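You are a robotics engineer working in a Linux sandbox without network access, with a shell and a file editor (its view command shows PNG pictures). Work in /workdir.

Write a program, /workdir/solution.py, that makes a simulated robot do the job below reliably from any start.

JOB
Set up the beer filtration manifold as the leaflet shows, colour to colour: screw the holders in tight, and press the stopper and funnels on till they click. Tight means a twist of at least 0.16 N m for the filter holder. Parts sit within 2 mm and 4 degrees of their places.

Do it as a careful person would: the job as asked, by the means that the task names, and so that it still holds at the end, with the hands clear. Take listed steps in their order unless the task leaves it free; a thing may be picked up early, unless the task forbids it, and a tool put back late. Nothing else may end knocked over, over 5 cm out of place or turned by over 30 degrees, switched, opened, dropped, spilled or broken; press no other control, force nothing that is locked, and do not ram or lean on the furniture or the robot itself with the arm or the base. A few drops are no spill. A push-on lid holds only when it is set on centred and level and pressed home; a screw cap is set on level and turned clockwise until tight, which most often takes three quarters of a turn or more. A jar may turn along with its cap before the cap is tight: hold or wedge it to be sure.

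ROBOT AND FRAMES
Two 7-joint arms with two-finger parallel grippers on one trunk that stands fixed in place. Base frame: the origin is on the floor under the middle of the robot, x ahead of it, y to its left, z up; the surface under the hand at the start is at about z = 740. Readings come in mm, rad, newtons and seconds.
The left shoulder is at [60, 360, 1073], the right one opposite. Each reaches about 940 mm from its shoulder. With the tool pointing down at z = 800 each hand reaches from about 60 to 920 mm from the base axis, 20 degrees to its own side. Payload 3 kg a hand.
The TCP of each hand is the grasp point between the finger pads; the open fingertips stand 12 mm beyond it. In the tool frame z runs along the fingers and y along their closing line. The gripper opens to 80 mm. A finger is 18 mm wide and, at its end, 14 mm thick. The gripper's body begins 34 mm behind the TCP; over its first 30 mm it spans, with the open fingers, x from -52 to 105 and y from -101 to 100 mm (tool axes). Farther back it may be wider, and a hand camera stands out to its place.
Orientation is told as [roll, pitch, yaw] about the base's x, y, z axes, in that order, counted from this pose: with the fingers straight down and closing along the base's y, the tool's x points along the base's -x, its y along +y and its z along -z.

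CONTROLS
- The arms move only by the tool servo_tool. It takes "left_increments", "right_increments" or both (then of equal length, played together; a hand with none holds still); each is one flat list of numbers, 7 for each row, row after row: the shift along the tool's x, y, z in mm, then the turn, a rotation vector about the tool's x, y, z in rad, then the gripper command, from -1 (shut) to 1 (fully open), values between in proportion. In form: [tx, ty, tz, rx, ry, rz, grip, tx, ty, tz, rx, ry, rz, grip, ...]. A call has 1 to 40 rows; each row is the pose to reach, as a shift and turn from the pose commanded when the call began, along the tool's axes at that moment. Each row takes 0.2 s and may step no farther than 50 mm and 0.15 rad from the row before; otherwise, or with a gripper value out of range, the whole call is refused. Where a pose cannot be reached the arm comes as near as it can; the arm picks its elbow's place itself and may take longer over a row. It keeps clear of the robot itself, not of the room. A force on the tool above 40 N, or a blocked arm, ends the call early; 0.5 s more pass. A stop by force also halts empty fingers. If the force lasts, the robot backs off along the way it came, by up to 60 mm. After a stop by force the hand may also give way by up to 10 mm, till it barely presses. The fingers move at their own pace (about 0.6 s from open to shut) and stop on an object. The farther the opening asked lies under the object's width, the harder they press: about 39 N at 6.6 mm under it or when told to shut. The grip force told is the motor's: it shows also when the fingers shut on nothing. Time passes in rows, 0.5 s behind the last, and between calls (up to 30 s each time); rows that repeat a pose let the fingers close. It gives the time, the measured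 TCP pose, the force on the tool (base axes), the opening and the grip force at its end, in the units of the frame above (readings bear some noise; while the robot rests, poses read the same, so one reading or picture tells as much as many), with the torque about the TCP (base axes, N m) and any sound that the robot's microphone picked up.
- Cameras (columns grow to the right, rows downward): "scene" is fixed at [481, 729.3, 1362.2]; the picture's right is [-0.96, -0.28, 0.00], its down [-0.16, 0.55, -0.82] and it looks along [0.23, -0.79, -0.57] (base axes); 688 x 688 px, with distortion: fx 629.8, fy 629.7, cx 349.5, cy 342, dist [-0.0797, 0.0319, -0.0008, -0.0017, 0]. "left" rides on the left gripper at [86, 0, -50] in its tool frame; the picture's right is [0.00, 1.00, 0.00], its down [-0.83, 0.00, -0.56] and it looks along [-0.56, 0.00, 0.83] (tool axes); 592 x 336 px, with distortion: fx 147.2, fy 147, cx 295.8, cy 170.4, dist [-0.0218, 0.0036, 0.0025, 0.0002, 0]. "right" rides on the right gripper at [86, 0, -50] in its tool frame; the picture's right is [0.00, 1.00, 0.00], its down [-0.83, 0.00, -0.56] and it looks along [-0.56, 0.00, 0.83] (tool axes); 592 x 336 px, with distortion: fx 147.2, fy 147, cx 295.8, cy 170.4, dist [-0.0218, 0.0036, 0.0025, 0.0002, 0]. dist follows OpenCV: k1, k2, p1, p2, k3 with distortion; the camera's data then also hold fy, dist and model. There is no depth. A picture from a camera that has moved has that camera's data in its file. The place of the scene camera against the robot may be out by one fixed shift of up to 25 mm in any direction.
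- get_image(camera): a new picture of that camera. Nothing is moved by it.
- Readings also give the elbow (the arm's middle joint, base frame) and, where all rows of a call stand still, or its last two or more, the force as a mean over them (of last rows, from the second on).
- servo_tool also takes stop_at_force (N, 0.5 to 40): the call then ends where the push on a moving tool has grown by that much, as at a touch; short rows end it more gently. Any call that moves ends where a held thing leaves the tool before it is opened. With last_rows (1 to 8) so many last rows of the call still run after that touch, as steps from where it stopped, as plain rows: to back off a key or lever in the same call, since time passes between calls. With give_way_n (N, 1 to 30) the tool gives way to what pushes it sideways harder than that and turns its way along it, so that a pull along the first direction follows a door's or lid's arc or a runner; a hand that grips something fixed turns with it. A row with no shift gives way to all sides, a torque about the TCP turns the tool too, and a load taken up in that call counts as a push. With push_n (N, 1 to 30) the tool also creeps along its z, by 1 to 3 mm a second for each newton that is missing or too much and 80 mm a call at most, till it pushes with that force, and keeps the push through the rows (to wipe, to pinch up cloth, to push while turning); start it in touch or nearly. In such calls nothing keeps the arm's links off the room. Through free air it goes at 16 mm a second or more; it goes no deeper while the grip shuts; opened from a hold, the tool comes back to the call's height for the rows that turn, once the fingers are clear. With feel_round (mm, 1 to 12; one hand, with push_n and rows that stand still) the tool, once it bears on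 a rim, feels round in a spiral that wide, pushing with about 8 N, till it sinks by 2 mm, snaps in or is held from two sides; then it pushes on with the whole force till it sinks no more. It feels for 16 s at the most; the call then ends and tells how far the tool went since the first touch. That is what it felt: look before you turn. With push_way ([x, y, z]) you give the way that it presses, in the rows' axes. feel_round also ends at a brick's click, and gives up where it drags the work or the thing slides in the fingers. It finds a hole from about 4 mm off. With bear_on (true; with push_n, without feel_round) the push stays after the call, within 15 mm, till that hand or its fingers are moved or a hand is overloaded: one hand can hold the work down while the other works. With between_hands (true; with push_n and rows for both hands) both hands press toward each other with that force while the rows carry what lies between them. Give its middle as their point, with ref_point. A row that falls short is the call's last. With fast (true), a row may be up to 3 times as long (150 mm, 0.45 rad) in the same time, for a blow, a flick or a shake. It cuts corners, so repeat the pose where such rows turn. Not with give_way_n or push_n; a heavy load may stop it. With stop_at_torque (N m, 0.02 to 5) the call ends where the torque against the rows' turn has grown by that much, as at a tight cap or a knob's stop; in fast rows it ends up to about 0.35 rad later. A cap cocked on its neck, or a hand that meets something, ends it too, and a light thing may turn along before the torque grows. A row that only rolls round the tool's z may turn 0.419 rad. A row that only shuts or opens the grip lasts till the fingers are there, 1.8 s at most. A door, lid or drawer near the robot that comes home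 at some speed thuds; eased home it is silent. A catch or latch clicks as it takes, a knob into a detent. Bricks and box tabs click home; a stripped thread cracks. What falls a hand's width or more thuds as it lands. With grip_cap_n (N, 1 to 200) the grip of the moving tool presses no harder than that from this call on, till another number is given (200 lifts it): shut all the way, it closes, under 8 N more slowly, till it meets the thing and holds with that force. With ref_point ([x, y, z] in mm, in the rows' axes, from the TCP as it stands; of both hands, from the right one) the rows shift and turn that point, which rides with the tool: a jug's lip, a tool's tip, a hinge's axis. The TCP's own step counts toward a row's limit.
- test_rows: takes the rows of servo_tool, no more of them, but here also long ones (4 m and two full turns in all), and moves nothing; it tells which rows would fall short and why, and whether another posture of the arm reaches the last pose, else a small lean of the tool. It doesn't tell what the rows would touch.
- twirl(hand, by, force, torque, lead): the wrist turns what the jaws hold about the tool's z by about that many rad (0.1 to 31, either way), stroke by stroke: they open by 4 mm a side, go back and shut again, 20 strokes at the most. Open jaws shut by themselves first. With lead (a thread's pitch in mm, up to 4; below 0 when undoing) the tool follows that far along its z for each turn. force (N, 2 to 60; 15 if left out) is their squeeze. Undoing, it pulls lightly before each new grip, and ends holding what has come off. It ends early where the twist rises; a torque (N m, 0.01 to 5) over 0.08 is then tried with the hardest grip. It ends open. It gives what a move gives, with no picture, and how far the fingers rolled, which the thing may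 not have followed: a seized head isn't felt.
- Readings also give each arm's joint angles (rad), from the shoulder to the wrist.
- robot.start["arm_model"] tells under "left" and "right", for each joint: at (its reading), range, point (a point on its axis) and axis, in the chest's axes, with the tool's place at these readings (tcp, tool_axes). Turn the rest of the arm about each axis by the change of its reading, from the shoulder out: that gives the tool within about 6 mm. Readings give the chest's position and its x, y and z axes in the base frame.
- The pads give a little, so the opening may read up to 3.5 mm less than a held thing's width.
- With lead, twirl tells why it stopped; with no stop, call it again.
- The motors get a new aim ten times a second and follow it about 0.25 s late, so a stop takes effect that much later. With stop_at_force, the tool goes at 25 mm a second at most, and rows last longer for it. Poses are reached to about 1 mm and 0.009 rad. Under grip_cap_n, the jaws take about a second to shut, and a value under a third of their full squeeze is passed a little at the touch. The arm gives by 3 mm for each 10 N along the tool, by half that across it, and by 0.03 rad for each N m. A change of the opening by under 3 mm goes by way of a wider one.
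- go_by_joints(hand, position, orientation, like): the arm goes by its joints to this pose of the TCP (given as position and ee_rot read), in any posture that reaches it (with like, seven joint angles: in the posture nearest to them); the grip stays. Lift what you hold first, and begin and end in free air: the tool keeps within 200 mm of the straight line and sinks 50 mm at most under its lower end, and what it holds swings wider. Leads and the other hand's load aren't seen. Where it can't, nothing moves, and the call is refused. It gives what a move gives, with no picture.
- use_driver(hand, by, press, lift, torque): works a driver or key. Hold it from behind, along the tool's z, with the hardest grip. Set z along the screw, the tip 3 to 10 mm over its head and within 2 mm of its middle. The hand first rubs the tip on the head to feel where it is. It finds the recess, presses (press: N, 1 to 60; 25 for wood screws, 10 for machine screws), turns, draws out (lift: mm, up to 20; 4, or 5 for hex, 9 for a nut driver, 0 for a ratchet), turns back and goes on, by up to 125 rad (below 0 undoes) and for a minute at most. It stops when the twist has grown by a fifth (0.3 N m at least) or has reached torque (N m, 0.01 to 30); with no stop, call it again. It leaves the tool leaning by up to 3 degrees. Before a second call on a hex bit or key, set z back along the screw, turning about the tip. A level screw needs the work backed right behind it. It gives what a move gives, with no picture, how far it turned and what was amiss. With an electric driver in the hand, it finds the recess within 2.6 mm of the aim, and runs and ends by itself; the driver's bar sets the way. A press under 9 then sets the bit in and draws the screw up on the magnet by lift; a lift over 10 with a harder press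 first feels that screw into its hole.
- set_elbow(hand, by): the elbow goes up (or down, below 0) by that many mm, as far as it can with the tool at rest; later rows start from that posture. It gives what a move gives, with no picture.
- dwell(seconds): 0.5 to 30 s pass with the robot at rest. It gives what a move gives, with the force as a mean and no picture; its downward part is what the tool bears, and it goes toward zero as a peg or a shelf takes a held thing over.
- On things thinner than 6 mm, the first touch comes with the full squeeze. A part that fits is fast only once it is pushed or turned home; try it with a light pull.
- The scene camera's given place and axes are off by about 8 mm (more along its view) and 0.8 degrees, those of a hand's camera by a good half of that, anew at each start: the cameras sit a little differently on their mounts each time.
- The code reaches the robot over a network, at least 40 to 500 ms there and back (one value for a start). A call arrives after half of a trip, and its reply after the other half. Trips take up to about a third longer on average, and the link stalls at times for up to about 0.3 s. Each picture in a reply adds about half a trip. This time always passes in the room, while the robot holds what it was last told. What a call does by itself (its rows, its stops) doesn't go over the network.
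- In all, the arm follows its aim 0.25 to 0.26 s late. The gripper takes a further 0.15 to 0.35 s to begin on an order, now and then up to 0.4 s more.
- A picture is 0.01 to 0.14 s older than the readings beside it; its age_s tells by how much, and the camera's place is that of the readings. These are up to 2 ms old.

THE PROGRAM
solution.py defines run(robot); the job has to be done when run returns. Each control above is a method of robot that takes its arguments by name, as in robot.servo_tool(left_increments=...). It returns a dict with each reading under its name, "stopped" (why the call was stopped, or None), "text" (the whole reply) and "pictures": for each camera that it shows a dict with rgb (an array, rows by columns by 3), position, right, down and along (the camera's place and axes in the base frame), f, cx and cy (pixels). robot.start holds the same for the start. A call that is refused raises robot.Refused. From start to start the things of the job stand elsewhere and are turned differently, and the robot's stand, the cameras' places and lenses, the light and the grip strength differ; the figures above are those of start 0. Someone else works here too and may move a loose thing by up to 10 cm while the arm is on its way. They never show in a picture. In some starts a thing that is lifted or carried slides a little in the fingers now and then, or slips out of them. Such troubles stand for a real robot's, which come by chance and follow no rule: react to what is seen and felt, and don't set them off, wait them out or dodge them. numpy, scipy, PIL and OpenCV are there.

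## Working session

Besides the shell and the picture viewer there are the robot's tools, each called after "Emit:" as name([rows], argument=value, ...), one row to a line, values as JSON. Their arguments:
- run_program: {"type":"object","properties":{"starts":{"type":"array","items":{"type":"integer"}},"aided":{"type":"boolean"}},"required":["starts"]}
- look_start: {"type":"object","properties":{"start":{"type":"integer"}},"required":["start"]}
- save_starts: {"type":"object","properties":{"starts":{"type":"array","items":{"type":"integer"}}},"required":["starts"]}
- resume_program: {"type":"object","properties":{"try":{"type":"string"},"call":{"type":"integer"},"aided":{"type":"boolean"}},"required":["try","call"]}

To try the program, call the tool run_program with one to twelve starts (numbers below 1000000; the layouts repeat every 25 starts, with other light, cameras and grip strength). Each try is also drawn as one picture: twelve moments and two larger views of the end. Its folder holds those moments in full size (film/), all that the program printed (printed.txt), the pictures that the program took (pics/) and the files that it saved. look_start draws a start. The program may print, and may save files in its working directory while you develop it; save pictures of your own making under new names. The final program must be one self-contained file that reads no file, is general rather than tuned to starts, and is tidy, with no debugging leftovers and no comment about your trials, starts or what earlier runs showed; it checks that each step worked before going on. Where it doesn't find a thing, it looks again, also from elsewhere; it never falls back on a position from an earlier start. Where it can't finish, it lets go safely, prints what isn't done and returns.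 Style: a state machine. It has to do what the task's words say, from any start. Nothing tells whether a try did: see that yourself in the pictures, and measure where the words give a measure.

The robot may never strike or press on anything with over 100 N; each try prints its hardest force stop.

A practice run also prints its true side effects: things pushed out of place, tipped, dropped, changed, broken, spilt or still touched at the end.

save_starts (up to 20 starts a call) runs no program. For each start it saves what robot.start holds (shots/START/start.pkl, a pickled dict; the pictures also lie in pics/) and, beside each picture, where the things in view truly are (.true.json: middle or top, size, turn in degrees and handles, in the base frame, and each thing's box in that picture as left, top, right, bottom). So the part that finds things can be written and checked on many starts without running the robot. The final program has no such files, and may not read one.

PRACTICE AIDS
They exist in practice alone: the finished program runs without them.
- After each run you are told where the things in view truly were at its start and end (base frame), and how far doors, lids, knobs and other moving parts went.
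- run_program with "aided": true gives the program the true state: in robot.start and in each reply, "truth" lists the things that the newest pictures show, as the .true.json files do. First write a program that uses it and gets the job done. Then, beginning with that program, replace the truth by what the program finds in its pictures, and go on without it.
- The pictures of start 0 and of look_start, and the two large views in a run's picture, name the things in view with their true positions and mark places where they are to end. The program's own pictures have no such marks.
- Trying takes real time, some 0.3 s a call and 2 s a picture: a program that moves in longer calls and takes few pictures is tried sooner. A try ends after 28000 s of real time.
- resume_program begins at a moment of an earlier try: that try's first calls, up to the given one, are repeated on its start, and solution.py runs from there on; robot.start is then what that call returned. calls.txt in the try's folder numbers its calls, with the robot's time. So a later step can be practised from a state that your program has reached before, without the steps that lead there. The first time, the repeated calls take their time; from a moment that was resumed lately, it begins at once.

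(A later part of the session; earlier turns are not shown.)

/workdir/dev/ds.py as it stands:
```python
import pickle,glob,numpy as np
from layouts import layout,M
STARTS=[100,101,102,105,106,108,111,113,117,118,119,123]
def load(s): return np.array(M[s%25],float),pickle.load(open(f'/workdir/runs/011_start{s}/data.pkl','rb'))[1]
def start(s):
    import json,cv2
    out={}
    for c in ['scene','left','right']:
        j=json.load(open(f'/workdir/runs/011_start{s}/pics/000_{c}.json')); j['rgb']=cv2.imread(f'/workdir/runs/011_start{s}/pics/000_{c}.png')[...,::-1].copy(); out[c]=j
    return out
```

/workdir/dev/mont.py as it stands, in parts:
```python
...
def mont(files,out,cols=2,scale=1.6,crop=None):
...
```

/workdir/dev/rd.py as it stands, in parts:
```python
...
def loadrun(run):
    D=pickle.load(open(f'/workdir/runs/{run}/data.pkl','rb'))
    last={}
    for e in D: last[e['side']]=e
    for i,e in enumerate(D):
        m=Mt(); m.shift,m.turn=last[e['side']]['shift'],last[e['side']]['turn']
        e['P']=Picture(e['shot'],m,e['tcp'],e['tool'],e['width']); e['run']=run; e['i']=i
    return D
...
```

```bash
cd /workdir; cat src/d_job.py
```

```text
# ---------------------------------------------------------------------------- the job

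class Stuck(Exception):
    """The job can't be taken any further."""


class Job:
    """The state machine. Each state is a method that does its part and gives the next state."""

    MOST_DETOURS = 12  # for one step

    def __init__(self, robot):
        self.robot = robot
        self.arms = [Arm(robot, "left"), Arm(robot, "right")]
        self.bench = Bench()
        self.steps = list(STEPS)
        self.pictures = []
        self.arm = self.plan = None
        self.port = None  # where the plan leads; None: to a spot on the bench
        self.grip = None  # the held part's top in the tool frame
        self.banned = []  # (side, yaw) of grips that went wrong
        self.detours = 0

    def run(self):
        state = self.survey
        while state:
            try:
                state = state() if self.detours <= self.MOST_DETOURS else self.give_up()
            except (Trouble, self.robot.Refused) as trouble:
                print(f"{state.__name__}: {trouble}")
                self.detours += 1
                state = self.recover
            except Stuck as reason:
                print(reason)
                state = self.give_up

    # ---- helpers

    @property
    def part(self):
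        return self.plan.part

    @property
    def fitted(self):
        """The part that has been set in for the present step, or None."""
        return next((part for part in self.bench.parts if (part.kind, part.port) == self.steps[0]), None)

    def holds(self):
        return -4 < self.arm.width - self.part.kind.width < 2

    def hand(self):
        """The outline of the working hand with what it holds, in the tool frame, with room for that to slide."""
        if self.grip is None:
            return hand_outline(self.arm.opening)
        kind = self.part.kind
        rim = kind.radius * spokes(np.linspace(0, 2 * np.pi, 12, endpoint=False))
        ends = np.vstack([rim, rim - (kind.height + 8) * UP])
        return np.vstack([hand_outline(kind.width), self.grip + ends @ tool_axes(0, self.plan.tilt)])

    def use(self, arm):
        """Makes this arm the working one, once the other is out of its way."""
        if self.arm not in (None, arm):
            self.travel(self.arm.park)
        self.arm = arm

    def use_near(self, spot):
        """Changes to the arm on the spot's side, unless the working one gets there with ease."""
        if self.arm.sign * spot[1] < -150 or np.linalg.norm(spot[:2] - self.arm.shoulder[:2]) > 720:
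            self.use(self.arms[int(spot[1] < 0)])

    def travel(self, goal):
        """Takes the working hand to goal over the things on the bench, and feels its way down among them."""
        arm = self.arm
        for pose in plan_way(arm, goal, self.hand(), self.bench.posts()):
            arm.move(pose, 15 if arm.position[2] < SAFE_Z or self.grip is not None else 40)
        arm.move(goal.at_least(SAFE_Z + 15), 40 if self.grip is None else 15)
        if arm.position[2] > goal.position[2] + 3 and arm.feel(goal.position[2], 5, 6):
            raise Trouble("the hand was stopped on its way down")

    def look_from(self, pose):
        self.arm.set_fingers(80)
        self.travel(self.arm.within_reach(pose))
        return self.arm.look()

    def overview(self, spot, yaw, height):
        """A picture with the camera this high over the bench and a little short of the spot."""
        return self.look_from(holding(CAMERA, np.r_[spot[:2], BENCH + height] - 40 * spokes(yaw), yaw, 0.0))

    def come_over(self, part, opening, tips_z):
        """Brings upright fingers, opened that wide, over a part in its port, their tips at that height."""
        posts = self.bench.posts(without=[part])
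        for arm in sorted(self.arms, key=lambda arm: arm is not self.arm):
            grip = best_grip(arm, part, part.top, UP, 0.0, posts)
            if grip:
                self.use(arm)
                arm.set_fingers(opening)
                pose = grip[1]._replace(position=np.r_[part.top[:2], tips_z + 12])
                self.travel(pose)
                arm.align(pose)
                return
        raise Stuck(f"no hand gets over the {part.port} port")

    def twirl(self, holder, by):
        """Takes hold of a holder in its port and turns it on its thread; tells whether it came tight."""
        top = holder.top[2] + THREAD
        self.come_over(holder, HOLDER.width + FINGER_ROOM, top + 12)
        arm = self.arm
        if arm.feel(top - HOLDER.depth + 12, 2, 5):
            raise Trouble(f"the fingers met something round the {holder}")
        options = {"torque": TIGHT, "lead": 3} if by > 0 else {"torque": 2 * TIGHT, "lead": -3}
        arm.reply = self.robot.twirl(hand=arm.side, by=by, force=20, **options)
        arm.opening, tight = arm.width, "torque asked for" in (arm.reply["stopped"] or "")
        self.let_go(holder)
        return tight

    def let_go(self, part):
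        self.arm.set_fingers(part.kind.width + FINGER_ROOM)
        self.grip = None
        self.arm.move(self.arm.pose.shifted((part.depth + 15) * UP), 8)

    # ---- getting to know the bench

    def survey(self):
        """Looks over the bench from the robot's side until it has found the manifold."""
        for arm in self.arms:
            arm.move(arm.park)
            self.pictures.append(arm.look())
        for x, y in [(430, 130), (560, 200), (400, 20), (620, 60)]:
            for arm in self.arms:
                arm.move(arm.park._replace(position=np.array([x, y * arm.sign, 1000.0])))
                self.pictures.append(arm.look())
                arm.move(arm.park)
            if self.bench.find_ports(self.pictures):
                self.bench.find_leaflet(self.pictures)
                return self.calibrate
        raise Stuck("the manifold wasn't found")

    def calibrate(self):
        """Shows each hand's camera the ports from several sides, which tells its mount and their places."""
        views = [(0, 0, 250), (40, 1.4, 200), (45, 0.3, 185), (-45, -0.2, 185), (-20, -1.4, 200), (0, -2.6, 210)]
        for arm in self.arms:
            self.use(arm)
            self.pictures.append(self.overview(self.bench.middle + [-20, 330 * arm.sign], 0.0, 260))
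            close = [self.overview(self.bench.middle + [0, y * arm.sign], yaw * arm.sign, height + 8 * self.detours)
                     for y, yaw, height in views]
            self.pictures += close
            if not self.bench.calibrate(close):
                raise Trouble(f"the {arm.side} camera's pictures of the ports don't agree")
        self.bench.take_stock(self.pictures)
        self.bench.find_leaflet(self.pictures)
        self.pictures = []
        return self.choose

    def search(self):
        """Looks afresh for the parts whose place isn't known: round where one was last seen, then all over."""
        missing = [part for part in self.bench.parts if part.top is None]
        near = next((part.last_seen[:2] for part in missing if part.last_seen is not None), self.bench.middle)
        spots = self.bench.middle + lattice((-170, 60), (-420, -210, 0, 210, 420))
        views = [(near, 0.8), (near, -0.8)] + [(spot, 0.0) for spot in sorted(spots, key=lambda spot: np.linalg.norm(spot - near))]
        fresh = []
        for spot, turn in views:
            self.use_near(spot)
            fresh.append(self.overview(spot, heading(spot - self.arm.shoulder[:2]) + turn, 220))
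            if len(fresh) > 1:
                missing = self.bench.take_stock(fresh)
            if not missing:
                return self.choose
        for part in missing:
            part.doubt()
        missing = self.bench.take_stock(fresh)
        if missing:
            raise Stuck("not found: " + ", ".join(map(str, missing)))
        return self.choose

    def inspect(self):
        """Looks from three sides at a part that may have fallen, to tell how it lies."""
        part = next(part for part in self.bench.loose if part.axis is None)
        kind, top, posts = part.kind, part.top, self.bench.beside(part)
        self.use_near(top)
        self.arm.set_fingers(80)
        ahead = heading(top - self.arm.shoulder) + 0.4 * self.detours % 1
        pictures = [self.look_from(plan_view(self.arm, kind, top, ahead + turn * self.arm.sign, self.bench.posts(), 80))
                    for turn in (0.9, -0.9, -2.7)]
        agreement, axis = 0, UP
        if kind.body and top[2] < PORT_TOP + 15:
            for _ in range(2):
                agreement, top, axis = fit_body(pictures, part, top - axis * kind.height / 2, posts)
            agreement, axis = agreement - 0.15, -UP if axis[2] < -0.96 else axis
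        if axis[2] > 0.8:
            agreement, top, axis = find_pose(pictures, kind.edges, top, posts)
            agreement *= top[2] > BENCH + kind.height - 3
        self.seen = agreement, top, axis
        if agreement < 0.22:
            part.ruled_out.append(part.top)
            part.top = None
            raise Trouble(f"the {part} can't be made out")
        part.top, part.axis = top, axis
        return self.choose

    # ---- planning

    def choose(self):
        """Plans the next step, or else a move that makes room for it."""
        bench = self.bench
        if not self.steps:
            return self.finish
        if any(part.top is None for part in bench.parts):
            return self.search
        if any(part.axis is None for part in bench.parts):
            return self.inspect
        if any(part.toppled for part in bench.parts):
            return self.choose_turn
        if self.fitted:
            return self.screw if self.fitted.kind is HOLDER else self.check
        kind, self.port = self.steps[0]
        goal = bench.over(self.port, BENCH + kind.home)
        parts = [part for part in bench.loose if part.suits(kind, self.port)]
        self.plan = cheapest(plan_transfer(self.arms, part, goal, bench.posts([part]), self.banned) for part in parts)
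        for part in self.shut_in() if self.plan else self.in_the_way(parts, goal):
            aside = self.plan_aside(part)
            if aside:
                self.plan, self.port = aside, None
                self.detours += 1
                break
        if self.plan:
            return self.aim
        if not self.banned:
            raise Stuck(f"there is no way to bring the {kind.name} to the {self.port} port")
        self.banned = []
        return self.choose

    def choose_turn(self):
        """Plans to stand a toppled part up on the bench; one that is upside down is first laid on its side."""
        part = next(part for part in self.bench.parts if part.toppled)
        posts, spots = self.bench.posts([part]), self.bench.free_spots(part)[::2]
        for arm in sorted(self.arms, key=lambda arm: abs(part.top[1] - arm.shoulder[1])):
            plans = [plan_transfer([arm], part, spot, posts, self.banned, [tilt]) for spot, tilt in product(spots, part.tilts)]
            for plan in sorted(filter(None, plans), key=lambda plan: plan.cost):
                self.use(arm)
                if arm.manages(plan.pick, plan.place):
                    self.plan, self.port = plan, None
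                    return self.pick
        if not self.banned:
            raise Stuck(f"there is no way to stand the {part} up")
        self.banned = []
        return self.choose_turn

    def shut_in(self):
        """The loose parts that would be hard to get at once the planned one is in its place."""
        goal = self.plan.goal
        posts = np.vstack([self.bench.posts(without=self.bench.loose), np.r_[goal[:2], self.part.kind.radius, goal[2]]])
        for part in self.bench.loose:
            if part is not self.part and np.linalg.norm((part.top - goal)[:2]) < 130:
                ports = [port for kind, port in self.steps[1:] if part.suits(kind, port)]
                plan = plan_transfer(self.arms, part, self.bench.over(ports[-1], BENCH + part.kind.home), posts)
                if not plan or plan.cost > 22:
                    yield part

    def in_the_way(self, parts, goal):
        """For each of these parts, the loose one that keeps the hand from it; failing that, the part itself."""
        for part in parts:
            plan = plan_transfer(self.arms, part, goal, self.bench.posts(without=self.bench.loose), self.banned)
            if plan:
                hand = plan.arm.outline(plan.pick, hand_outline(part.kind.width + FINGER_ROOM))
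                others = [other for other in self.bench.loose if other is not part]
                yield from sorted(others, key=lambda other: gaps(hand, other.post[None]).min())[:1]
        yield from parts

    def plan_aside(self, part):
        plans = (plan_transfer(self.arms, part, spot, self.bench.posts([part]), self.banned) for spot in self.bench.free_spots(part))
        return next(filter(None, plans), None)

    # ---- one part's way to its place

    def aim(self):
        """Has a close look at the part and at what is round it, and settles the grip."""
        part, bench = self.part, self.bench
        self.use(self.plan.arm)
        self.arm.set_fingers(80)
        pic = self.look_from(plan_view(self.arm, part.kind, part.top, self.plan.pick.yaw, bench.posts()))
        top, share = pic.fit(part.kind.edges, part.top, 14, bench.beside(part), part.axis)
        self.seen = share, top
        if share < 0.27:
            part.ruled_out.append(part.top)
            part.lose()
            raise Trouble(f"the {part} isn't where it was")
        bench.settle(part, top)
        bench.update(pic, but=part)
        plan = plan_transfer([self.arm], part, self.plan.goal, bench.posts([part]), self.banned)
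        if plan is None or any(other.top is None for other in bench.parts):
            self.detours += 1
            return self.choose
        self.plan = plan
        return self.pick

    def pick(self):
        """Checks the part's place once more from right over it, and takes hold of it."""
        arm, part, kind, pose = self.arm, self.part, self.part.kind, self.plan.pick
        self.banned.append((arm.side, pose.yaw))
        arm.set_fingers(kind.width + FINGER_ROOM)
        self.travel(pose.shifted((part.depth + 18) * UP))
        pic, others = arm.look(), self.bench.beside(part)
        top, share = pic.fit(kind.edges, part.top, 8, others, part.axis)
        self.seen = share, top
        in_view = not part.toppled and pic.likeness(kind.looks, part.colour, part.top[None], pic.veil(others))[1][0] > 0.7
        if in_view and share < 0.2:
            self.banned.pop()
            part.lose()
            raise Trouble(f"the {part} has gone")
        if in_view and share > 0.3 and np.linalg.norm(top - part.top) > 3.5:
            self.banned.pop()
            part.doubt()
            raise Trouble(f"the {part} doesn't stand as it seemed to")
        arm.align(pose)
        if arm.feel(pose.position[2], 2, 5) and arm.position[2] - pose.position[2] > 0.4 * part.depth:
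            raise Trouble(f"the fingers met something round the {part}")
        arm.align(pose)
        arm.set_fingers(0, grip_cap_n=kind.squeeze)
        if not self.holds():
            part.doubt()
            raise Trouble(f"the fingers missed the {part}")
        self.banned.pop()
        self.grip = (part.top - arm.position) @ tool_axes(*arm.angles) * [1, 0, 1]
        part.lose()
        return self.lift

    def lift(self):
        """Draws the part gently off its stand, stepping away from the manifold if it catches."""
        arm, bench = self.arm, self.bench
        away = np.r_[bench.back * np.sign(bench.back @ (arm.position[:2] - bench.middle)), 0]
        for _ in range(4):
            if not arm.feel(self.plan.pick.position[2] + 30, 4, 10):
                return self.carry
            if not self.holds() or arm.position[2] > PORT_TOP:
                break
            arm.move(arm.pose.shifted(4 * away), 2)
        raise Trouble(f"the {self.part} didn't come up")

    def carry(self):
        """Brings the part to just over its place."""
        _, yaw, tilt = self.plan.place
        self.travel(holding(self.grip, self.plan.goal + (self.part.kind.entry + 14) * UP, yaw, tilt))
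        if not self.holds():
            raise Trouble(f"the {self.part} has slipped out")
        return self.insert if self.port else self.set_down

    def set_down(self):
        """Stands the part on the bench."""
        part, (_, yaw, tilt) = self.part, self.plan.place
        self.arm.press(holding(self.grip, self.plan.goal, yaw, tilt).position[2], 4)
        part.top = self.plan.goal
        if part.fallen or part.kind in ON_STANDS:
            part.doubt()
        self.let_go(part)
        return self.choose

    def insert(self):
        """Sets the part into its seat and presses it down."""
        arm, part, kind, (_, yaw, tilt) = self.arm, self.part, self.part.kind, self.plan.place
        seat = holding(self.grip, self.plan.goal + THREAD * (kind is HOLDER) * UP, yaw, tilt)
        arm.align(seat)
        if not arm.feel(seat.position[2] + kind.entry + 4, 2, 4):
            arm.align(seat)
        clicked = arm.press(seat.position[2], kind.press)
        high = arm.position[2] - seat.position[2] > 2.5
        if self.holds() and not clicked and (kind in CLICKING or kind is HOLDER and high):
            arm.feel_round(kind.press)
        part.top, part.axis, part.port = self.plan.goal, UP, self.port
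        self.let_go(part)
        return self.choose

    def screw(self):
        """Turns the holder clockwise until it is tight."""
        return self.check if any(self.twirl(self.fitted, 15) for _ in range(2)) else self.unscrew

    def unscrew(self):
        """Backs out a holder that hasn't gone down its thread, to set it in afresh."""
        holder = self.fitted
        self.twirl(holder, -14)
        holder.doubt()
        raise Trouble(f"the {holder} didn't screw home")

    def check(self):
        """Presses on the part with the fingertips, which beds it down and tells whether it sits at its height."""
        part = self.fitted
        kind, top = part.kind, part.top[2]
        self.come_over(part, kind.pat, top + 16)
        self.arm.press(top + 12, kind.press)
        error = self.arm.position[2] - 12 - top
        self.seen = error
        self.arm.move(self.arm.pose.at_least(top + 32), 8)
        if -2.5 < error < 1.4:
            self.steps.pop(0)
            self.banned, self.detours = [], 0
            return self.choose
        if error > 0 and kind is HOLDER:
            return self.unscrew
        if error < 0:
            part.lose()
        part.doubt()
        raise Trouble(f"the {part} sits {error:+.1f} mm off its height")

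    # ---- troubles and the end

    def recover(self):
        """Gets the hand clear and notes what is no longer sure, to try the step again."""
        arm, bench = self.arm, self.bench
        if arm is None:
            return self.survey
        stopped = arm.reply["stopped"]
        arm.rest()
        if self.grip is not None and self.holds():
            arm.feel(arm.position[2] + 20, 4, 15)
            return self.carry
        if stopped and not self.pictures:
            for part in bench.loose:
                if part.top is not None and np.linalg.norm((part.top - arm.position)[:2]) < 150:
                    part.lose()
        if self.grip is not None:
            self.note_drop()
        arm.set_fingers(min(80, arm.width + 8))
        arm.move(arm.pose.shifted(20 * UP).at_least(SAFE_Z + 15), 10)
        return self.calibrate if self.pictures else self.choose

    def note_drop(self):
        """The part has left the fingers: it may be in its seat or on the bench, and may have upset what lies loose in a port."""
        part, spot, self.grip = self.part, self.arm.position, None
        part.doubt()
        part.last_seen = spot
        if self.port and np.linalg.norm((spot - self.plan.goal)[:2]) < 20:
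            part.top, part.axis, part.port = self.plan.goal, UP, self.port
        uppermost = {port: kind for kind, port in STEPS if (kind, port) not in self.steps}
        self.steps[:0] = [(kind, port) for port, kind in uppermost.items()
                          if kind in LAID_ON and np.linalg.norm((self.bench.over(port, 0) - spot)[:2]) < 110 and not part.port]

    def give_up(self):
        """Puts back what the hand holds, takes the hand away and tells what isn't done."""
        with suppress(Trouble, self.robot.Refused):
            if self.grip is not None and self.holds():
                with suppress(Trouble):
                    self.travel(self.plan.pick.shifted(20 * UP))
                self.arm.feel(self.plan.pick.position[2], 2, 4)
                self.let_go(self.part)
            self.grip = None
            if self.arm and self.bench.middle is not None:
                self.travel(self.arm.park)
        print("Not done: " + ", ".join(f"{kind.name} at the {port} port" for kind, port in self.steps))

    def finish(self):
        """Takes the hand away."""
        self.travel(self.arm.park)
        print("The manifold is set up.")


def run(robot):
    Job(robot).run()
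```

```bash
cd /workdir; cat dev/tail.py; cat dev/rd.py; cat dev/u3.py
```

```text
# ======== development tail (not part of the final program) ========
import pickle, time, traceback
np.set_printoptions(precision=1, suppress=True, linewidth=200)
_NM = {'filter holder': 'holder', 'filter funnel': 'funnel', 'funnel lid': 'lid', 'rubber stopper': 'stopper', 'sintered disc': 'disc', 'gasket ring': 'gasket'}
_G = {'truth': [], 'job': None, 'state': '', 'data': [], 'n': 0, 'log': None, 't': 0}
def _log(*a):
    print(*a, file=_G['log'], flush=True)
class _Proxy:
    def __init__(self, robot):
        self._r = robot; self.start = robot.start; self.Refused = robot.Refused
    def __getattr__(self, name):
        f = getattr(self._r, name)
        def g(**k):
            r = f(**k); _G['n'] += 1
            if 'truth' in r: _G['truth'] = r['truth']
            _G['t'] = r.get('time_s', _G['t'])
            side = k.get('hand') or ('left' if 'left_increments' in k else 'right' if 'right_increments' in k else None)
            if name == 'test_rows': _log('   test', r['text'][:150], repr(r.get(side + ' hand would fall short'))[:40])
            elif side:
                opts = {a: b for a, b in k.items() if 'increments' not in a and a != 'hand'}
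                heard = [l for l in r['text'].split('\n') if 'heard' in l or 'rolled' in l or 'reach' in l or 'felt' in l]
                rows = k.get(side + '_increments', [0] * 7)
                _log(f"      #{_G['n']} t{_G['t']:.0f} {name[:5]} {side[0]} n{len(rows)//7} {opts or ''} p{np.array(r[side+'_position'])} r{np.round(r[side+'_ee_rot'],3).tolist()} F{np.array(r[side+'_force'])} w{r[side+'_grip_width']:.1f} {(r['stopped'] or '').split(';')[0].replace('the force on the tool changed by as much as was asked', 'FORCE')[:110]} {heard or ''}")
                if 'feel_round' in k: _log('   FEEL', [l for l in r['text'].split('\n') if not l.startswith(('left', 'right', 'chest', 'time', 'truth'))][:4])
                job = _G['job']
                if job.grip is not None and _G['truth']:
                    R = tool_axes(*np.array(r[side + '_ee_rot'])[::-1]); top = np.array(r[side + '_position']) + R @ job.grip; t = _true(job.part.kind, top)
                    if t:
                        d = (np.r_[t['centre'][:2], t['foot_top_z'][1]] - top) @ R
                        if not job.part.toppled and (np.linalg.norm(d) > 3.2 or t['tilt'] > 4): _log(f"   SLID {job.part} {d} tilt {t['tilt']} tooltilt {r[side + '_ee_rot'][1]:.2f}")
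            return r
        return g
def _true(kind, near):
    c = [t for t in _G['truth'] if _NM.get(t['name']) == kind.name]
    if not c: return None
    t = min(c, key=lambda t: np.linalg.norm(np.array(t['centre'])[:2] - near[:2]))
    return t
def _desc(t, ref):
    if t is None: return 'no truth'
    return f"true-d {np.array(t['centre'])[:2] - ref[:2]} top-d {t['foot_top_z'][1] - ref[2]:.1f} tilt {t.get('tilt')}"
_look0 = Arm.look
def _look(self):
    pic = _look0(self); job = _G['job']
    _G['data'].append(dict(state=_G['state'], side=self.side, shot=pic.shot, tcp=pic.tcp, tool=pic.tool, width=pic.width, truth=_G['truth'], n=_G['n'],
                           shift=self.mount.shift, turn=self.mount.turn, kind=job.plan and job.part.kind.name, colour=job.plan and job.part.colour, grip=job.grip, goal=job.plan and job.plan.goal, flags=[(p.fallen, p.axis, p.stand, p.last_seen) for p in job.bench.parts],
                           middle=job.bench.middle, bearing=job.bench.bearing, tops=[(p.kind.name, p.colour, p.top, p.port) for p in job.bench.parts]))
    _log(f"      #{_G['n']} picture {len(_G['data'])-1}")
    if job.grip is not None:
        top = pic.tcp + pic.tool @ job.grip; t = _true(job.part.kind, top)
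        if t:
            d = (np.r_[t['centre'][:2], t['foot_top_z'][1]] - top) @ pic.tool
            _log(f"   held {job.part}: slid(tool) {d} tilt {t.get('tilt')}")
    return pic
Arm.look = _look
def _wrap(name):
    f = getattr(Job, name)
    def g(self):
        _G['state'] = name; t0 = time.process_time()
        _log(f"[{name}] t{_G['t']:.0f} #{_G['n']} {self.part if self.plan else ''} {self.port or ''} {self.arm.side if self.arm else ''}")
        self.seen = None; who = next((p for p in self.bench.loose if p.axis is None), None) if name == 'inspect' else self.fitted if name == 'check' else self.plan and self.part; _top0 = who and who.top
        try:
            nxt = f(self)
        except Exception as e:
            _log(f"   !! {type(e).__name__} {e}"); raise
        finally:
            if self.seen is not None and name == 'check': _log(f"   pat {who} {self.seen:.1f} {_desc(_true(who.kind, _top0), _top0)}")
            elif self.seen is not None:
                t = _true(who.kind, self.seen[1])
                _log(f"   seen {who} {self.seen[0]:.2f} at {self.seen[1]} {np.round(self.seen[2:], 2).tolist() or ''} {_desc(t, self.seen[1])} {t and t['centre']} cd {t and self.seen[1] - (self.seen[2] if len(self.seen) > 2 else UP) * who.kind.height / 2 - t['centre']}")
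        if name in ('choose', 'aim', 'choose_turn') and self.plan and nxt.__name__ in ('aim', 'pick'): _log(f"   plan {self.part} {self.plan.arm.side} c{self.plan.cost:.1f} pick {self.plan.pick.position} y{self.plan.pick.yaw:.2f} t{self.plan.pick.tilt:.2f} place {self.plan.place.position} y{self.plan.place.yaw:.2f} t{self.plan.place.tilt:.2f}")
        if name in ('calibrate', 'search'): _log('   middle', np.round(self.bench.middle, 2).tolist(), round(float(self.bench.bearing - np.pi / 2) * 95, 2), [(str(p), p.top) for p in self.bench.parts if not p.port])
        if time.process_time() - t0 > 2: _log(f"   cpu {time.process_time() - t0:.1f}")
        return nxt
    g.__name__ = name
    setattr(Job, name, g)
for _n in STATES_FOR_LOG:
    if hasattr(Job, _n): _wrap(_n)
def run(robot):
    _G['log'] = open('log.txt', 'w')
    job = _G['job'] = Job(_Proxy(robot))
    try:
        job.run()
    except Exception:
        traceback.print_exc(); _log(traceback.format_exc())
    finally:
        pickle.dump(_G['data'], open('data.pkl', 'wb'))
import pickle,glob,sys,numpy as np,cv2
src=''.join(open('/workdir/src/'+f).read() for f in('a_model.py','b_sight.py','c_move.py'))
exec(compile(src,'src','exec'))
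from mont import mont
np.set_printoptions(precision=2,suppress=True,linewidth=200)
NM={'filter holder':'holder','filter funnel':'funnel','funnel lid':'lid','rubber stopper':'stopper','sintered disc':'disc','gasket ring':'gasket'}
KINDS={k.name:k for k in(HOLDER,STOPPER,DISC,GASKET,FUNNEL,LID)}
class Mt: pass
def loadrun(run):
    D=pickle.load(open(f'/workdir/runs/{run}/data.pkl','rb'))
    last={}
    for e in D: last[e['side']]=e
    for i,e in enumerate(D):
        m=Mt(); m.shift,m.turn=last[e['side']]['shift'],last[e['side']]['turn']
        e['P']=Picture(e['shot'],m,e['tcp'],e['tool'],e['width']); e['run']=run; e['i']=i
    return D
def tops(e,name):
    return [np.r_[t['centre'][:2],t['foot_top_z'][1]] for t in e['truth'] if NM.get(t['name'])==name]
def crop(e,top,half=40,size=240,label=None):
    P=e['P']; c=P.project(top[None])[0]; r=half*P.shot['f']/np.linalg.norm(P.origin-top)*1.1
    A=np.array([[size/2/r,0,size/2-c[0]*size/2/r],[0,size/2/r,size/2-c[1]*size/2/r]])
    im=cv2.warpAffine(P.shot['rgb'][...,::-1].copy(),A,(size,size),flags=cv2.INTER_CUBIC)
    cv2.putText(im,label or f"{e['run'][9:]}/{e['i']} {e['state']}",(3,12),0,0.42,(0,255,255),1)
    return im,A
import sys,time,pickle,copy
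from ds import *
src=''.join(open('/workdir/src/'+f).read() for f in('a_model.py','b_sight.py','c_move.py'))
exec(compile(src,'src','exec'))
np.set_printoptions(precision=2,suppress=True,linewidth=200)
NM={'filter holder':'holder','filter funnel':'funnel','funnel lid':'lid','rubber stopper':'stopper','sintered disc':'disc','gasket ring':'gasket'}
class Rb: start=pickle.load(open('/workdir/shots/0/start.pkl','rb'))
def world(i):
    B=Bench(); B.middle=np.array(M[i],float); B.bearing=np.pi/2; T=layout(i)
    for k in (HOLDER,STOPPER,DISC,GASKET,FUNNEL,LID):
        ts=sorted([t for t in T if NM.get(t['name'])==k.name],key=lambda t:-t['centre'][1])
        for p,t in zip([p for p in B.parts if p.kind is k],ts):
            p.top=np.array([*t['centre'][:2],BENCH+k.rest])
            if k in ON_STANDS: p.stand=p.top[:2]
    L=[t for t in T if 'leaflet' in t['name']]
    return B,L
if __name__=='__main__':
  arms=[Arm(Rb,'left'),Arm(Rb,'right')]
  for i in range(25):
    B,L=world(i); out=[]; t0=time.time()
    if i<3: print(L)
    for p,(k,c) in zip(B.parts,STEPS):
        if p.top is None: out.append('?'); continue
        g=B.over(c,BENCH+k.home); pl=plan_transfer(arms,p,g,B.posts([p]))
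        if pl is None: out.append(f'**{k.name} NONE**')
        elif pl.pick.tilt or pl.cost>12: out.append(f'{k.name}:{pl.arm.side[0]} t{pl.pick.tilt} y{pl.pick.yaw:.1f} c{pl.cost:.0f}')
        p.top=g; p.port=c
    print(i,'%.1fs'%(time.time()-t0),*out,sep=' | ')
```

```bash
cd /workdir; for s in 3 4 5; do echo == $s; grep -v "^      #\|test " runs/023_start$s/log.txt | cut -c1-260 | tail -32; done
```

```text
== 3
[survey] t0 #0   
[calibrate] t22 #14   
   middle [560.04, 39.89] -0.53 [('blue holder', array([664. , 343.9, 792. ])), ('red holder', array([640. , 255.9, 792. ])), ('stopper', array([668. , 147.9, 770. ])), ('disc', array([ 736. , -244.1,  760.5])), ('disc', array([ 692. , -316.1,  760.5])), ('gas
   cpu 12.8
[choose] t90 #59   right
   plan blue holder left c0.4 pick [664.  343.9 789. ] y0.00 t0.00 place [560.6 134.9 837. ] y-0.16 t0.00
[aim] t90 #59 blue holder blue right
   seen blue holder 0.75 at [662.4 343.2 792. ]  true-d [-0.4 -0.2] top-d 0.0 tilt 0 [662.0, 343.0, 769.0] cd [0.4 0.2 0. ]
   plan blue holder left c0.4 pick [662.4 343.2 789. ] y0.00 t0.00 place [560.6 134.9 837. ] y-0.16 t0.00
[pick] t112 #64 blue holder blue left
   seen blue holder 0.82 at [662.5 342.8 792. ]  true-d [-0.5  1.2] top-d 0.0 tilt 0 [662.0, 344.0, 769.0] cd [ 0.5 -1.2  0. ]
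[lift] t126 #73 blue holder blue left
   SLID blue holder [-17.6  -0.  107.2] tilt 0 tooltilt -0.00
   SLID blue holder [-17.6  -0.  107.2] tilt 0 tooltilt -0.00
   DROPPED blue holder [619.6 257.3 896.1] ([637.0, 257.0, 769.0], 0)
[recover] t137 #78 blue holder blue left
[choose] t141 #81 blue holder blue left
[search] t141 #81 blue holder blue left
   middle [560.04, 39.89] -0.53 [('blue holder', array([566.7, 261.6, 786.2])), ('red holder', array([636. , 255.9, 792. ])), ('stopper', array([668. , 151.9, 770. ])), ('disc', array([ 736. , -244.1,  760.5])), ('disc', array([ 692. , -316.1,  760.5])), ('gas
   cpu 5.5
[choose] t169 #97 blue holder blue left
[inspect] t169 #97 blue holder blue left
   seen blue holder 0.59 at [567.1 262.1 740.2] [[-0.0, -0.0, -1.0]] true-d [-0.1 -0.1] top-d 45.8 tilt 180 [567.0, 262.0, 763.0] cd [0.1 0.1 0.2]
   cpu 13.1
[choose] t187 #107 blue holder blue left
[choose_turn] t187 #107 blue holder blue left
   !! Stuck there is no way to stand the blue holder up
[give_up] t206 #114 blue holder blue right
== 4
[survey] t0 #0   
[calibrate] t27 #18   
   middle [610.06, 89.96] -0.09 [('blue holder', array([560., 302., 792.])), ('red holder', array([512., 226., 792.])), ('stopper', array([444., -58., 770.])), ('disc', array([ 716. , -190. ,  760.5])), ('disc', array([ 724. , -274. ,  760.5])), ('gasket', arr
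   cpu 15.1
[choose] t106 #68   right
   plan blue holder left c0.8 pick [560. 302. 789.] y0.00 t0.00 place [610.1 185.  837. ] y-0.16 t0.00
[aim] t106 #68 blue holder blue right
   seen blue holder 0.78 at [559.3 301.6 792. ]  true-d [-0.3  0.4] top-d 0.0 tilt 0 [559.0, 302.0, 769.0] cd [ 0.3 -0.4  0. ]
   plan blue holder left c0.8 pick [559.3 301.6 789. ] y0.00 t0.00 place [610.1 185.  837. ] y-0.16 t0.00
[pick] t129 #72 blue holder blue left
   seen blue holder 0.80 at [559.6 301.7 792. ]  true-d [-0.6  0.3] top-d 0.0 tilt 0 [559.0, 302.0, 769.0] cd [ 0.6 -0.3  0. ]
[lift] t143 #81 blue holder blue left
   SLID blue holder [ 76.5 -26.4 115.7] tilt 0 tooltilt 0.00
   SLID blue holder [ 76.5 -26.4 115.6] tilt 0 tooltilt 0.00
   DROPPED blue holder [587.2 252.5 903.3] ([511.0, 226.0, 769.0], 0)
[recover] t154 #86 blue holder blue left
[choose] t159 #89 blue holder blue left
[search] t159 #89 blue holder blue left
   middle [610.06, 89.96] -0.09 [('blue holder', array([700.7, 239.9, 787.9])), ('red holder', array([512., 226., 792.])), ('stopper', array([444., -58., 770.])), ('disc', array([ 716. , -190. ,  760.5])), ('disc', array([ 724. , -274. ,  760.5])), ('gasket', 
   cpu 4.1
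[choose] t183 #103 blue holder blue left
[inspect] t183 #103 blue holder blue left
   seen blue holder 0.60 at [701.3 239.8 740.5] [[-0.0, -0.0, -1.0]] true-d [0.7 0.2] top-d 45.5 tilt 180 [702.0, 240.0, 763.0] cd [-0.7 -0.2  0.5]
   cpu 11.3
[choose] t198 #112 blue holder blue left
[choose_turn] t198 #112 blue holder blue left
   !! Stuck there is no way to stand the blue holder up
[give_up] t198 #112 blue holder blue left
== 5
   !! Trouble the right arm can't get to its place
[recover] t1417 #596 blue funnel  right
[carry] t1419 #598 blue funnel  right
   !! Trouble the right arm can't get to its place
[recover] t1426 #604 blue funnel  right
[carry] t1429 #606 blue funnel  right
   !! Trouble the right arm can't get to its place
[recover] t1436 #612 blue funnel  right
[carry] t1438 #614 blue funnel  right
   !! Trouble the right arm can't get to its place
[recover] t1445 #620 blue funnel  right
[carry] t1448 #622 blue funnel  right
   !! Trouble the right arm can't get to its place
[recover] t1455 #628 blue funnel  right
[carry] t1457 #630 blue funnel  right
   !! Trouble the right arm can't get to its place
[recover] t1464 #636 blue funnel  right
[carry] t1467 #638 blue funnel  right
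   !! Trouble the right arm can't get to its place
[recover] t1474 #644 blue funnel  right
[carry] t1476 #646 blue funnel  right
   !! Trouble the right arm can't get to its place
[recover] t1484 #652 blue funnel  right
[carry] t1486 #654 blue funnel  right
   !! Trouble the right arm can't get to its place
[recover] t1493 #660 blue funnel  right
[carry] t1495 #662 blue funnel  right
   !! Trouble the right arm can't get to its place
[recover] t1503 #668 blue funnel  right
[carry] t1505 #670 blue funnel  right
   !! Trouble the right arm can't get to its place
[give_up] t1512 #676 blue funnel  right
```

```bash
cd /workdir; grep -n "blue funnel" runs/023_start5/log.txt | grep -v "^[0-9]*:\[rec\|^[0-9]*:\[carry" | cut -c1-250 | head -40; grep -n "can't get" runs/023_start5/log.txt | head -2
```

```text
42:   middle [609.98, 40.04] 0.01 [('blue holder', array([548., 392., 792.])), ('red holder', array([560., 300., 792.])), ('stopper', array([408., 228., 770.])), ('disc', array([ 712. , -204. ,  760.5])), ('disc', array([ 724. , -292. ,  760.5])), ('
88:   middle [609.98, 40.04] 0.01 [('blue holder', array([686. , 549.1, 787.9])), ('red holder', array([560., 300., 792.])), ('stopper', array([408., 228., 770.])), ('disc', array([ 712. , -204. ,  760.5])), ('disc', array([ 724. , -292. ,  760.5])),
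266:   middle [609.98, 40.04] 0.01 [('red holder', array([566.9, 199.3, 786.9])), ('stopper', array([408., 228., 770.])), ('disc', array([ 712. , -204. ,  760.5])), ('disc', array([ 724. , -292. ,  760.5])), ('gasket', array([ 644., -220.,  758.])), 
369:   middle [609.98, 40.04] 0.01 [('stopper', array([457.9, 174.3, 772.9])), ('disc', array([ 712. , -204. ,  760.5])), ('disc', array([ 724. , -292. ,  760.5])), ('gasket', array([ 644., -220.,  758.])), ('gasket', array([ 656., -304.,  758.])), (
577:   plan blue funnel left c10.3 pick [564.9  28.  814.5] y0.00 t-0.20 place [610.9 134.9 907.5] y-0.16 t-0.20
578:[aim] t1204 #479 blue funnel blue right
583:   seen blue funnel 0.71 at [566.   28.2 818. ]  true-d [ 0.  -0.2] top-d 0.0 tilt 0 [566.0, 28.0, 779.0] cd [-0.   0.2  0. ]
584:   plan blue funnel left c12.7 pick [566.9  28.1 814.5] y-0.16 t-0.20 place [610.9 134.9 907.5] y-0.16 t-0.20
585:[pick] t1217 #485 blue funnel blue left
593:   seen blue funnel 0.31 at [566.4  27.6 818. ]  true-d [-1.4  1.4] top-d 0.0 tilt 0 [565.0, 29.0, 779.0] cd [ 1.4 -1.4  0. ]
594:[lift] t1232 #493 blue funnel blue left
599:   SLID blue funnel [-119.7  -57.   137.6] tilt 0 tooltilt -0.20
601:   SLID blue funnel [-119.7  -57.   137.6] tilt 0 tooltilt -0.20
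602:   DROPPED blue funnel [586.8  82.9 924.2] ([721.0, 4.0, 779.0], 0)
606:[choose] t1249 #501 blue funnel blue left
607:[search] t1249 #501 blue funnel blue left
617:   middle [609.98, 40.04] 0.01 [('blue funnel', array([346.7,  39.1, 811.2])), ('red funnel', array([724.,   4., 818.])), ('lid', array([ 468., -164.,  765.])), ('lid', array([ 520., -288.,  765.]))]
619:[choose] t1270 #514 blue funnel blue left
620:[inspect] t1270 #514 blue funnel blue left
627:   seen blue funnel 0.29 at [305.3  38.5 784.5] [[-0.8, -0.56, 0.22]] true-d [84.7 59.5] top-d 22.5 tilt 91 [390.0, 98.0, 768.0] cd [-53.5 -37.6   8. ]
629:[choose] t1291 #523 blue funnel blue left
630:[choose_turn] t1291 #523 blue funnel blue left
639:   plan blue funnel left c30.4 pick [316.9  46.7 784. ] y-2.53 t0.65 place [407.5 100.8 804.1] y-0.31 t-0.70
640:[pick] t1291 #531 blue funnel  left
648:   !! Trouble the fingers missed the blue funnel
649:   seen blue funnel 0.10 at [308.5  35.1 787.1]  true-d [81.5 62.9] top-d 19.9 tilt 91 [390.0, 98.0, 768.0] cd [-81.5 -62.9 -19.9]
653:[choose] t1330 #542 blue funnel  left
654:[inspect] t1330 #542 blue funnel  left
663:   seen blue funnel 0.30 at [401.6 128.5 766.9] [[0.66, 0.74, -0.14]] true-d [-11.6 -30.5] top-d 40.1 tilt 91 [390.0, 98.0, 768.0] cd [-14.    1.6   4.4]
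665:[choose] t1355 #553 blue funnel  left
666:[choose_turn] t1355 #553 blue funnel  left
694:   plan blue funnel right c34.1 pick [392.4 118.  772. ] y0.85 t0.81 place [407.2 128.6 803.5] y0.47 t-0.90
696:[pick] t1385 #580 blue funnel  right
704:   seen blue funnel 0.07 at [403.8 124.9 758.6]  true-d [-24.8 -21.9] top-d 48.4 tilt 91 [379.0, 103.0, 767.0] cd [ 24.8  21.9 -47.4]
705:[lift] t1403 #588 blue funnel  right
816:[give_up] t1512 #676 blue funnel  right
715:   !! Trouble the right arm can't get to its place
725:   !! Trouble the right arm can't get to its place
```

```bash
cd /workdir; cat dev/f1.py; cat dev/mont.py; sed -n '/choose_turn/,$p' runs/023_start3/log.txt | cut -c1-200 | head -20
```

```text
from rd import *
import re
def falls():
    out=[]
    for f in sorted(glob.glob('/workdir/runs/*/log.txt')):
        L=[l for l in open(f) if 'FALL' in l and 'lost' not in l]
        if not L: continue
        run=f.split('/')[-2]; D=loadrun(run)
        for l in L:
            m=re.search(r'FALL (?:(red|blue) )?(\w+) from \[(.*?)\] to \[(.*?)\] moved \d+ tilt (\d+) yaw (\S+) .* pic (\d+)',l)
            i=int(m[7]); views=[]
            for e in D[i+1:i+4]:
                if e['state']=='fall': views.append(e)
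            out.append(dict(run=run,colour=m[1],kind=m[2],spot=np.array(m[3].split(),float),centre=np.array(m[4].split(),float),tilt=int(m[5]),yaw=float(m[6]),first=D[i],views=views))
    return out
if __name__=='__main__':
    F=falls(); ims=[]
    for f in F:
        if f['kind'] in('holder','funnel','stopper') and f['tilt']>20 and len(f['views'])==3 and f['centre'][2]>700:
            for e in f['views']: ims.append(crop(e,f['centre'],55,150,f"{f['kind']} {f['tilt']}")[0])
    mont(ims,'a.png',9,1)
import sys,cv2,numpy as np
def mont(files,out,cols=2,scale=1.6,crop=None):
    ims=[]
    for f in files:
        im=cv2.imread(f) if isinstance(f,str) else f
        if crop: im=im[crop[1]:crop[3],crop[0]:crop[2]]
        im=cv2.resize(im,None,fx=scale,fy=scale,interpolation=cv2.INTER_CUBIC)
        if isinstance(f,str): cv2.putText(im,f.split('/')[-1],(3,14),0,0.5,(0,255,255),1)
        ims.append(im)
    h=max(i.shape[0] for i in ims); w=max(i.shape[1] for i in ims)
    ims=[cv2.copyMakeBorder(i,0,h-i.shape[0],0,w-i.shape[1],0) for i in ims]
    while len(ims)%cols: ims.append(ims[0]*0)
    cv2.imwrite(out,np.vstack([np.hstack(ims[i:i+cols]) for i in range(0,len(ims),cols)]))
if __name__=='__main__':
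    a=sys.argv
    crop=None if a[4]=='-' else list(map(int,a[4].split(',')))
    mont(a[5:],a[1],int(a[2]),float(a[3]),crop)
[choose_turn] t187 #107 blue holder blue left
      #108 t206 servo l n24  p[ 420.5  429.1 1002.1] r[0.006, 0.203, -0.004] F[ 0.7 -0.1 -0.4] w80.0  
   test right hand would fall short: row 4, 5, 6, 7, 8, 9, 10, 11, 12, 13, 14, 15, 16 (row 4: the arm would meet the other arm; short by 70.0 mm and 0.297 rad 'row 4, 5, 6, 7, 8, 9, 10, 11, 12, 13, 1
   test right hand would fall short: row 4, 5, 6, 7, 8, 9, 10, 11, 12, 13, 14, 15, 16, 17, 18, 19, 20, 21, 22, 23, 24 (row 4: the arm would meet the other arm 'row 4, 5, 6, 7, 8, 9, 10, 11, 12, 13, 1
   test right hand would fall short: row 4, 5, 6, 7, 8, 9, 10, 11, 12, 13, 14, 15, 16 (row 4: the arm would meet the other arm; short by 70.0 mm and 0.297 rad 'row 4, 5, 6, 7, 8, 9, 10, 11, 12, 13, 1
   test right hand would fall short: row 4, 5, 6, 7, 8, 9, 10, 11, 12, 13, 14, 15, 16, 17, 18, 19, 20, 21, 22, 23, 24 (row 4: the arm would meet the other arm 'row 4, 5, 6, 7, 8, 9, 10, 11, 12, 13, 1
   test right hand would fall short: row 4, 5, 6, 7, 8, 9, 10, 11, 12, 13, 14, 15, 16 (row 4: the arm would meet the other arm; short by 70.0 mm and 0.297 rad 'row 4, 5, 6, 7, 8, 9, 10, 11, 12, 13, 1
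   test right hand would fall short: row 4, 5, 6, 7, 8, 9, 10, 11, 12, 13, 14, 15, 16 (row 4: the arm would meet the other arm; short by 70.0 mm and 0.297 rad 'row 4, 5, 6, 7, 8, 9, 10, 11, 12, 13, 1
   !! Stuck there is no way to stand the blue holder up
[give_up] t206 #114 blue holder blue right
```

```bash
cd /workdir; sed -n '607,628p;705,716p' runs/023_start5/log.txt | cut -c1-220; cat > dev/g1.py <<'E'
from rd import *
D=loadrun('023_start5')
idx=[e['i'] for e in D if e['n']>500 and e['n']<556]
print([(i,D[i]['state'],D[i]['n']) for i in idx])
ims=[]
for i in idx:
    im=D[i]['shot']['rgb'][...,::-1].copy(); cv2.putText(im,f"{i} {D[i]['state']}",(3,14),0,0.5,(0,255,255),1); ims.append(im)
mont(ims,'a.png',3,0.9)
E
cd dev; python g1.py
```

```text
[search] t1249 #501 blue funnel blue left
      #502 t1251 servo l n3  p[586.6  82.6 944.3] r[-0.003, -0.204, -0.152] F[ 0.4 -1.1  0.3] w79.8  
      #503 t1253 servo l n8  p[631.2  97.5 909.9] r[0.002, -0.005, 0.316] F[ 0.   0.1 -0.3] w79.8  
      #505 picture 71
      #506 t1259 servo l n17  p[599.5  39.2 911.1] r[0.0, 0.0, -1.285] F[ 0.2 -0.5 -0.2] w79.8  
      #508 picture 72
      #509 t1264 servo l n11  p[710.9  18.5 909.1] r[-0.003, 0.004, -0.483] F[ 0.9 -0.2 -0.4] w79.8  
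      #511 picture 73
      #512 t1269 servo l n10  p[476.4  10.8 909.3] r[0.0, -0.007, -0.694] F[-0.5  0.5 -0.5] w79.8  
      #514 picture 74
   middle [609.98, 40.04] 0.01 [('blue funnel', array([346.7,  39.1, 811.2])), ('red funnel', array([724.,   4., 818.])), ('lid', array([ 468., -164.,  765.])), ('lid', array([ 520., -288.,  765.]))]
   cpu 3.7
[choose] t1270 #514 blue funnel blue left
[inspect] t1270 #514 blue funnel blue left
      #515 t1277 servo l n13  p[350.5  41.  862.5] r[0.002, 0.003, 0.473] F[ 0.3 -0.6  0.1] w79.8  
      #517 picture 75
      #518 t1284 servo l n19  p[347.8  33.  860.3] r[0.002, 0.003, -1.415] F[ 0.4 -0.8 -0.7] w79.8  
      #520 picture 76
      #521 t1290 servo l n18  p[340.7  38.9 860.8] r[0.002, 0.002, -3.142] F[ 1.3  0.5 -1. ] w79.8  
      #523 picture 77
   seen blue funnel 0.29 at [305.3  38.5 784.5] [[-0.8, -0.56, 0.22]] true-d [84.7 59.5] top-d 22.5 tilt 91 [390.0, 98.0, 768.0] cd [-53.5 -37.6   8. ]
   cpu 12.7
[lift] t1403 #588 blue funnel  right
      #589 t1406 servo r n8 {'stop_at_force': 10} p[391.8 118.9 801.9] r[0.003, 0.812, 0.845] F[-0.3 -0.3 -0.4] w51.8  
[carry] t1406 #589 blue funnel  right
      #590 t1410 servo r n13  p[391.8 118.2 926.3] r[0.0, 0.817, 0.841] F[0.  0.1 0.6] w51.8  
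      #591 t1411 servo r n18  p[391.8 118.2 926.3] r[0.003, 0.808, 0.845] F[-0.4 -0.8 -0.6] w51.8  ['right hand out of reach, approached as far as the arm can: row 2 (row 2: the arm would meet the other arm; short by 1.0
      #592 t1412 servo r n18  p[391.7 118.1 926.1] r[0.003, 0.808, 0.845] F[ 0.4  0.6 -0.4] w51.8  ['right hand out of reach, approached as far as the arm can: row 2 (row 2: the arm would meet the other arm; short by 1.0
      #593 t1413 servo r n18  p[391.7 118.1 926.2] r[0.003, 0.808, 0.845] F[ 0.6  0.8 -0.1] w51.8  ['right hand out of reach, approached as far as the arm can: row 2 (row 2: the arm would meet the other arm; short by 2.0
      #594 t1415 servo r n18  p[391.7 118.1 926.2] r[0.003, 0.808, 0.845] F[-0.3  0.   0.4] w51.8  ['right hand out of reach, approached as far as the arm can: row 2 (row 2: the arm would meet the other arm; short by 1.0
      #595 t1416 servo r n18  p[391.7 118.1 926.2] r[0.003, 0.808, 0.845] F[0.4 0.5 0.6] w51.8  ['right hand out of reach, approached as far as the arm can: row 2 (row 2: the arm would meet the other arm; short by 1.0 mm
      #596 t1417 servo r n18  p[391.7 118.1 926.2] r[0.003, 0.808, 0.845] F[-0.2 -0.2  0.1] w51.8  ['right hand out of reach, approached as far as the arm can: row 2 (row 2: the arm would meet the other arm; short by 1.0
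   !! Trouble the right arm can't get to its place
[recover] t1417 #596 blue funnel  right
[(71, 'search', 505), (72, 'search', 508), (73, 'search', 511), (74, 'search', 514), (75, 'inspect', 517), (76, 'inspect', 520), (77, 'inspect', 523), (78, 'pick', 536), (79, 'inspect', 547), (80, 'inspect', 550), (81, 'inspect', 553)]
```

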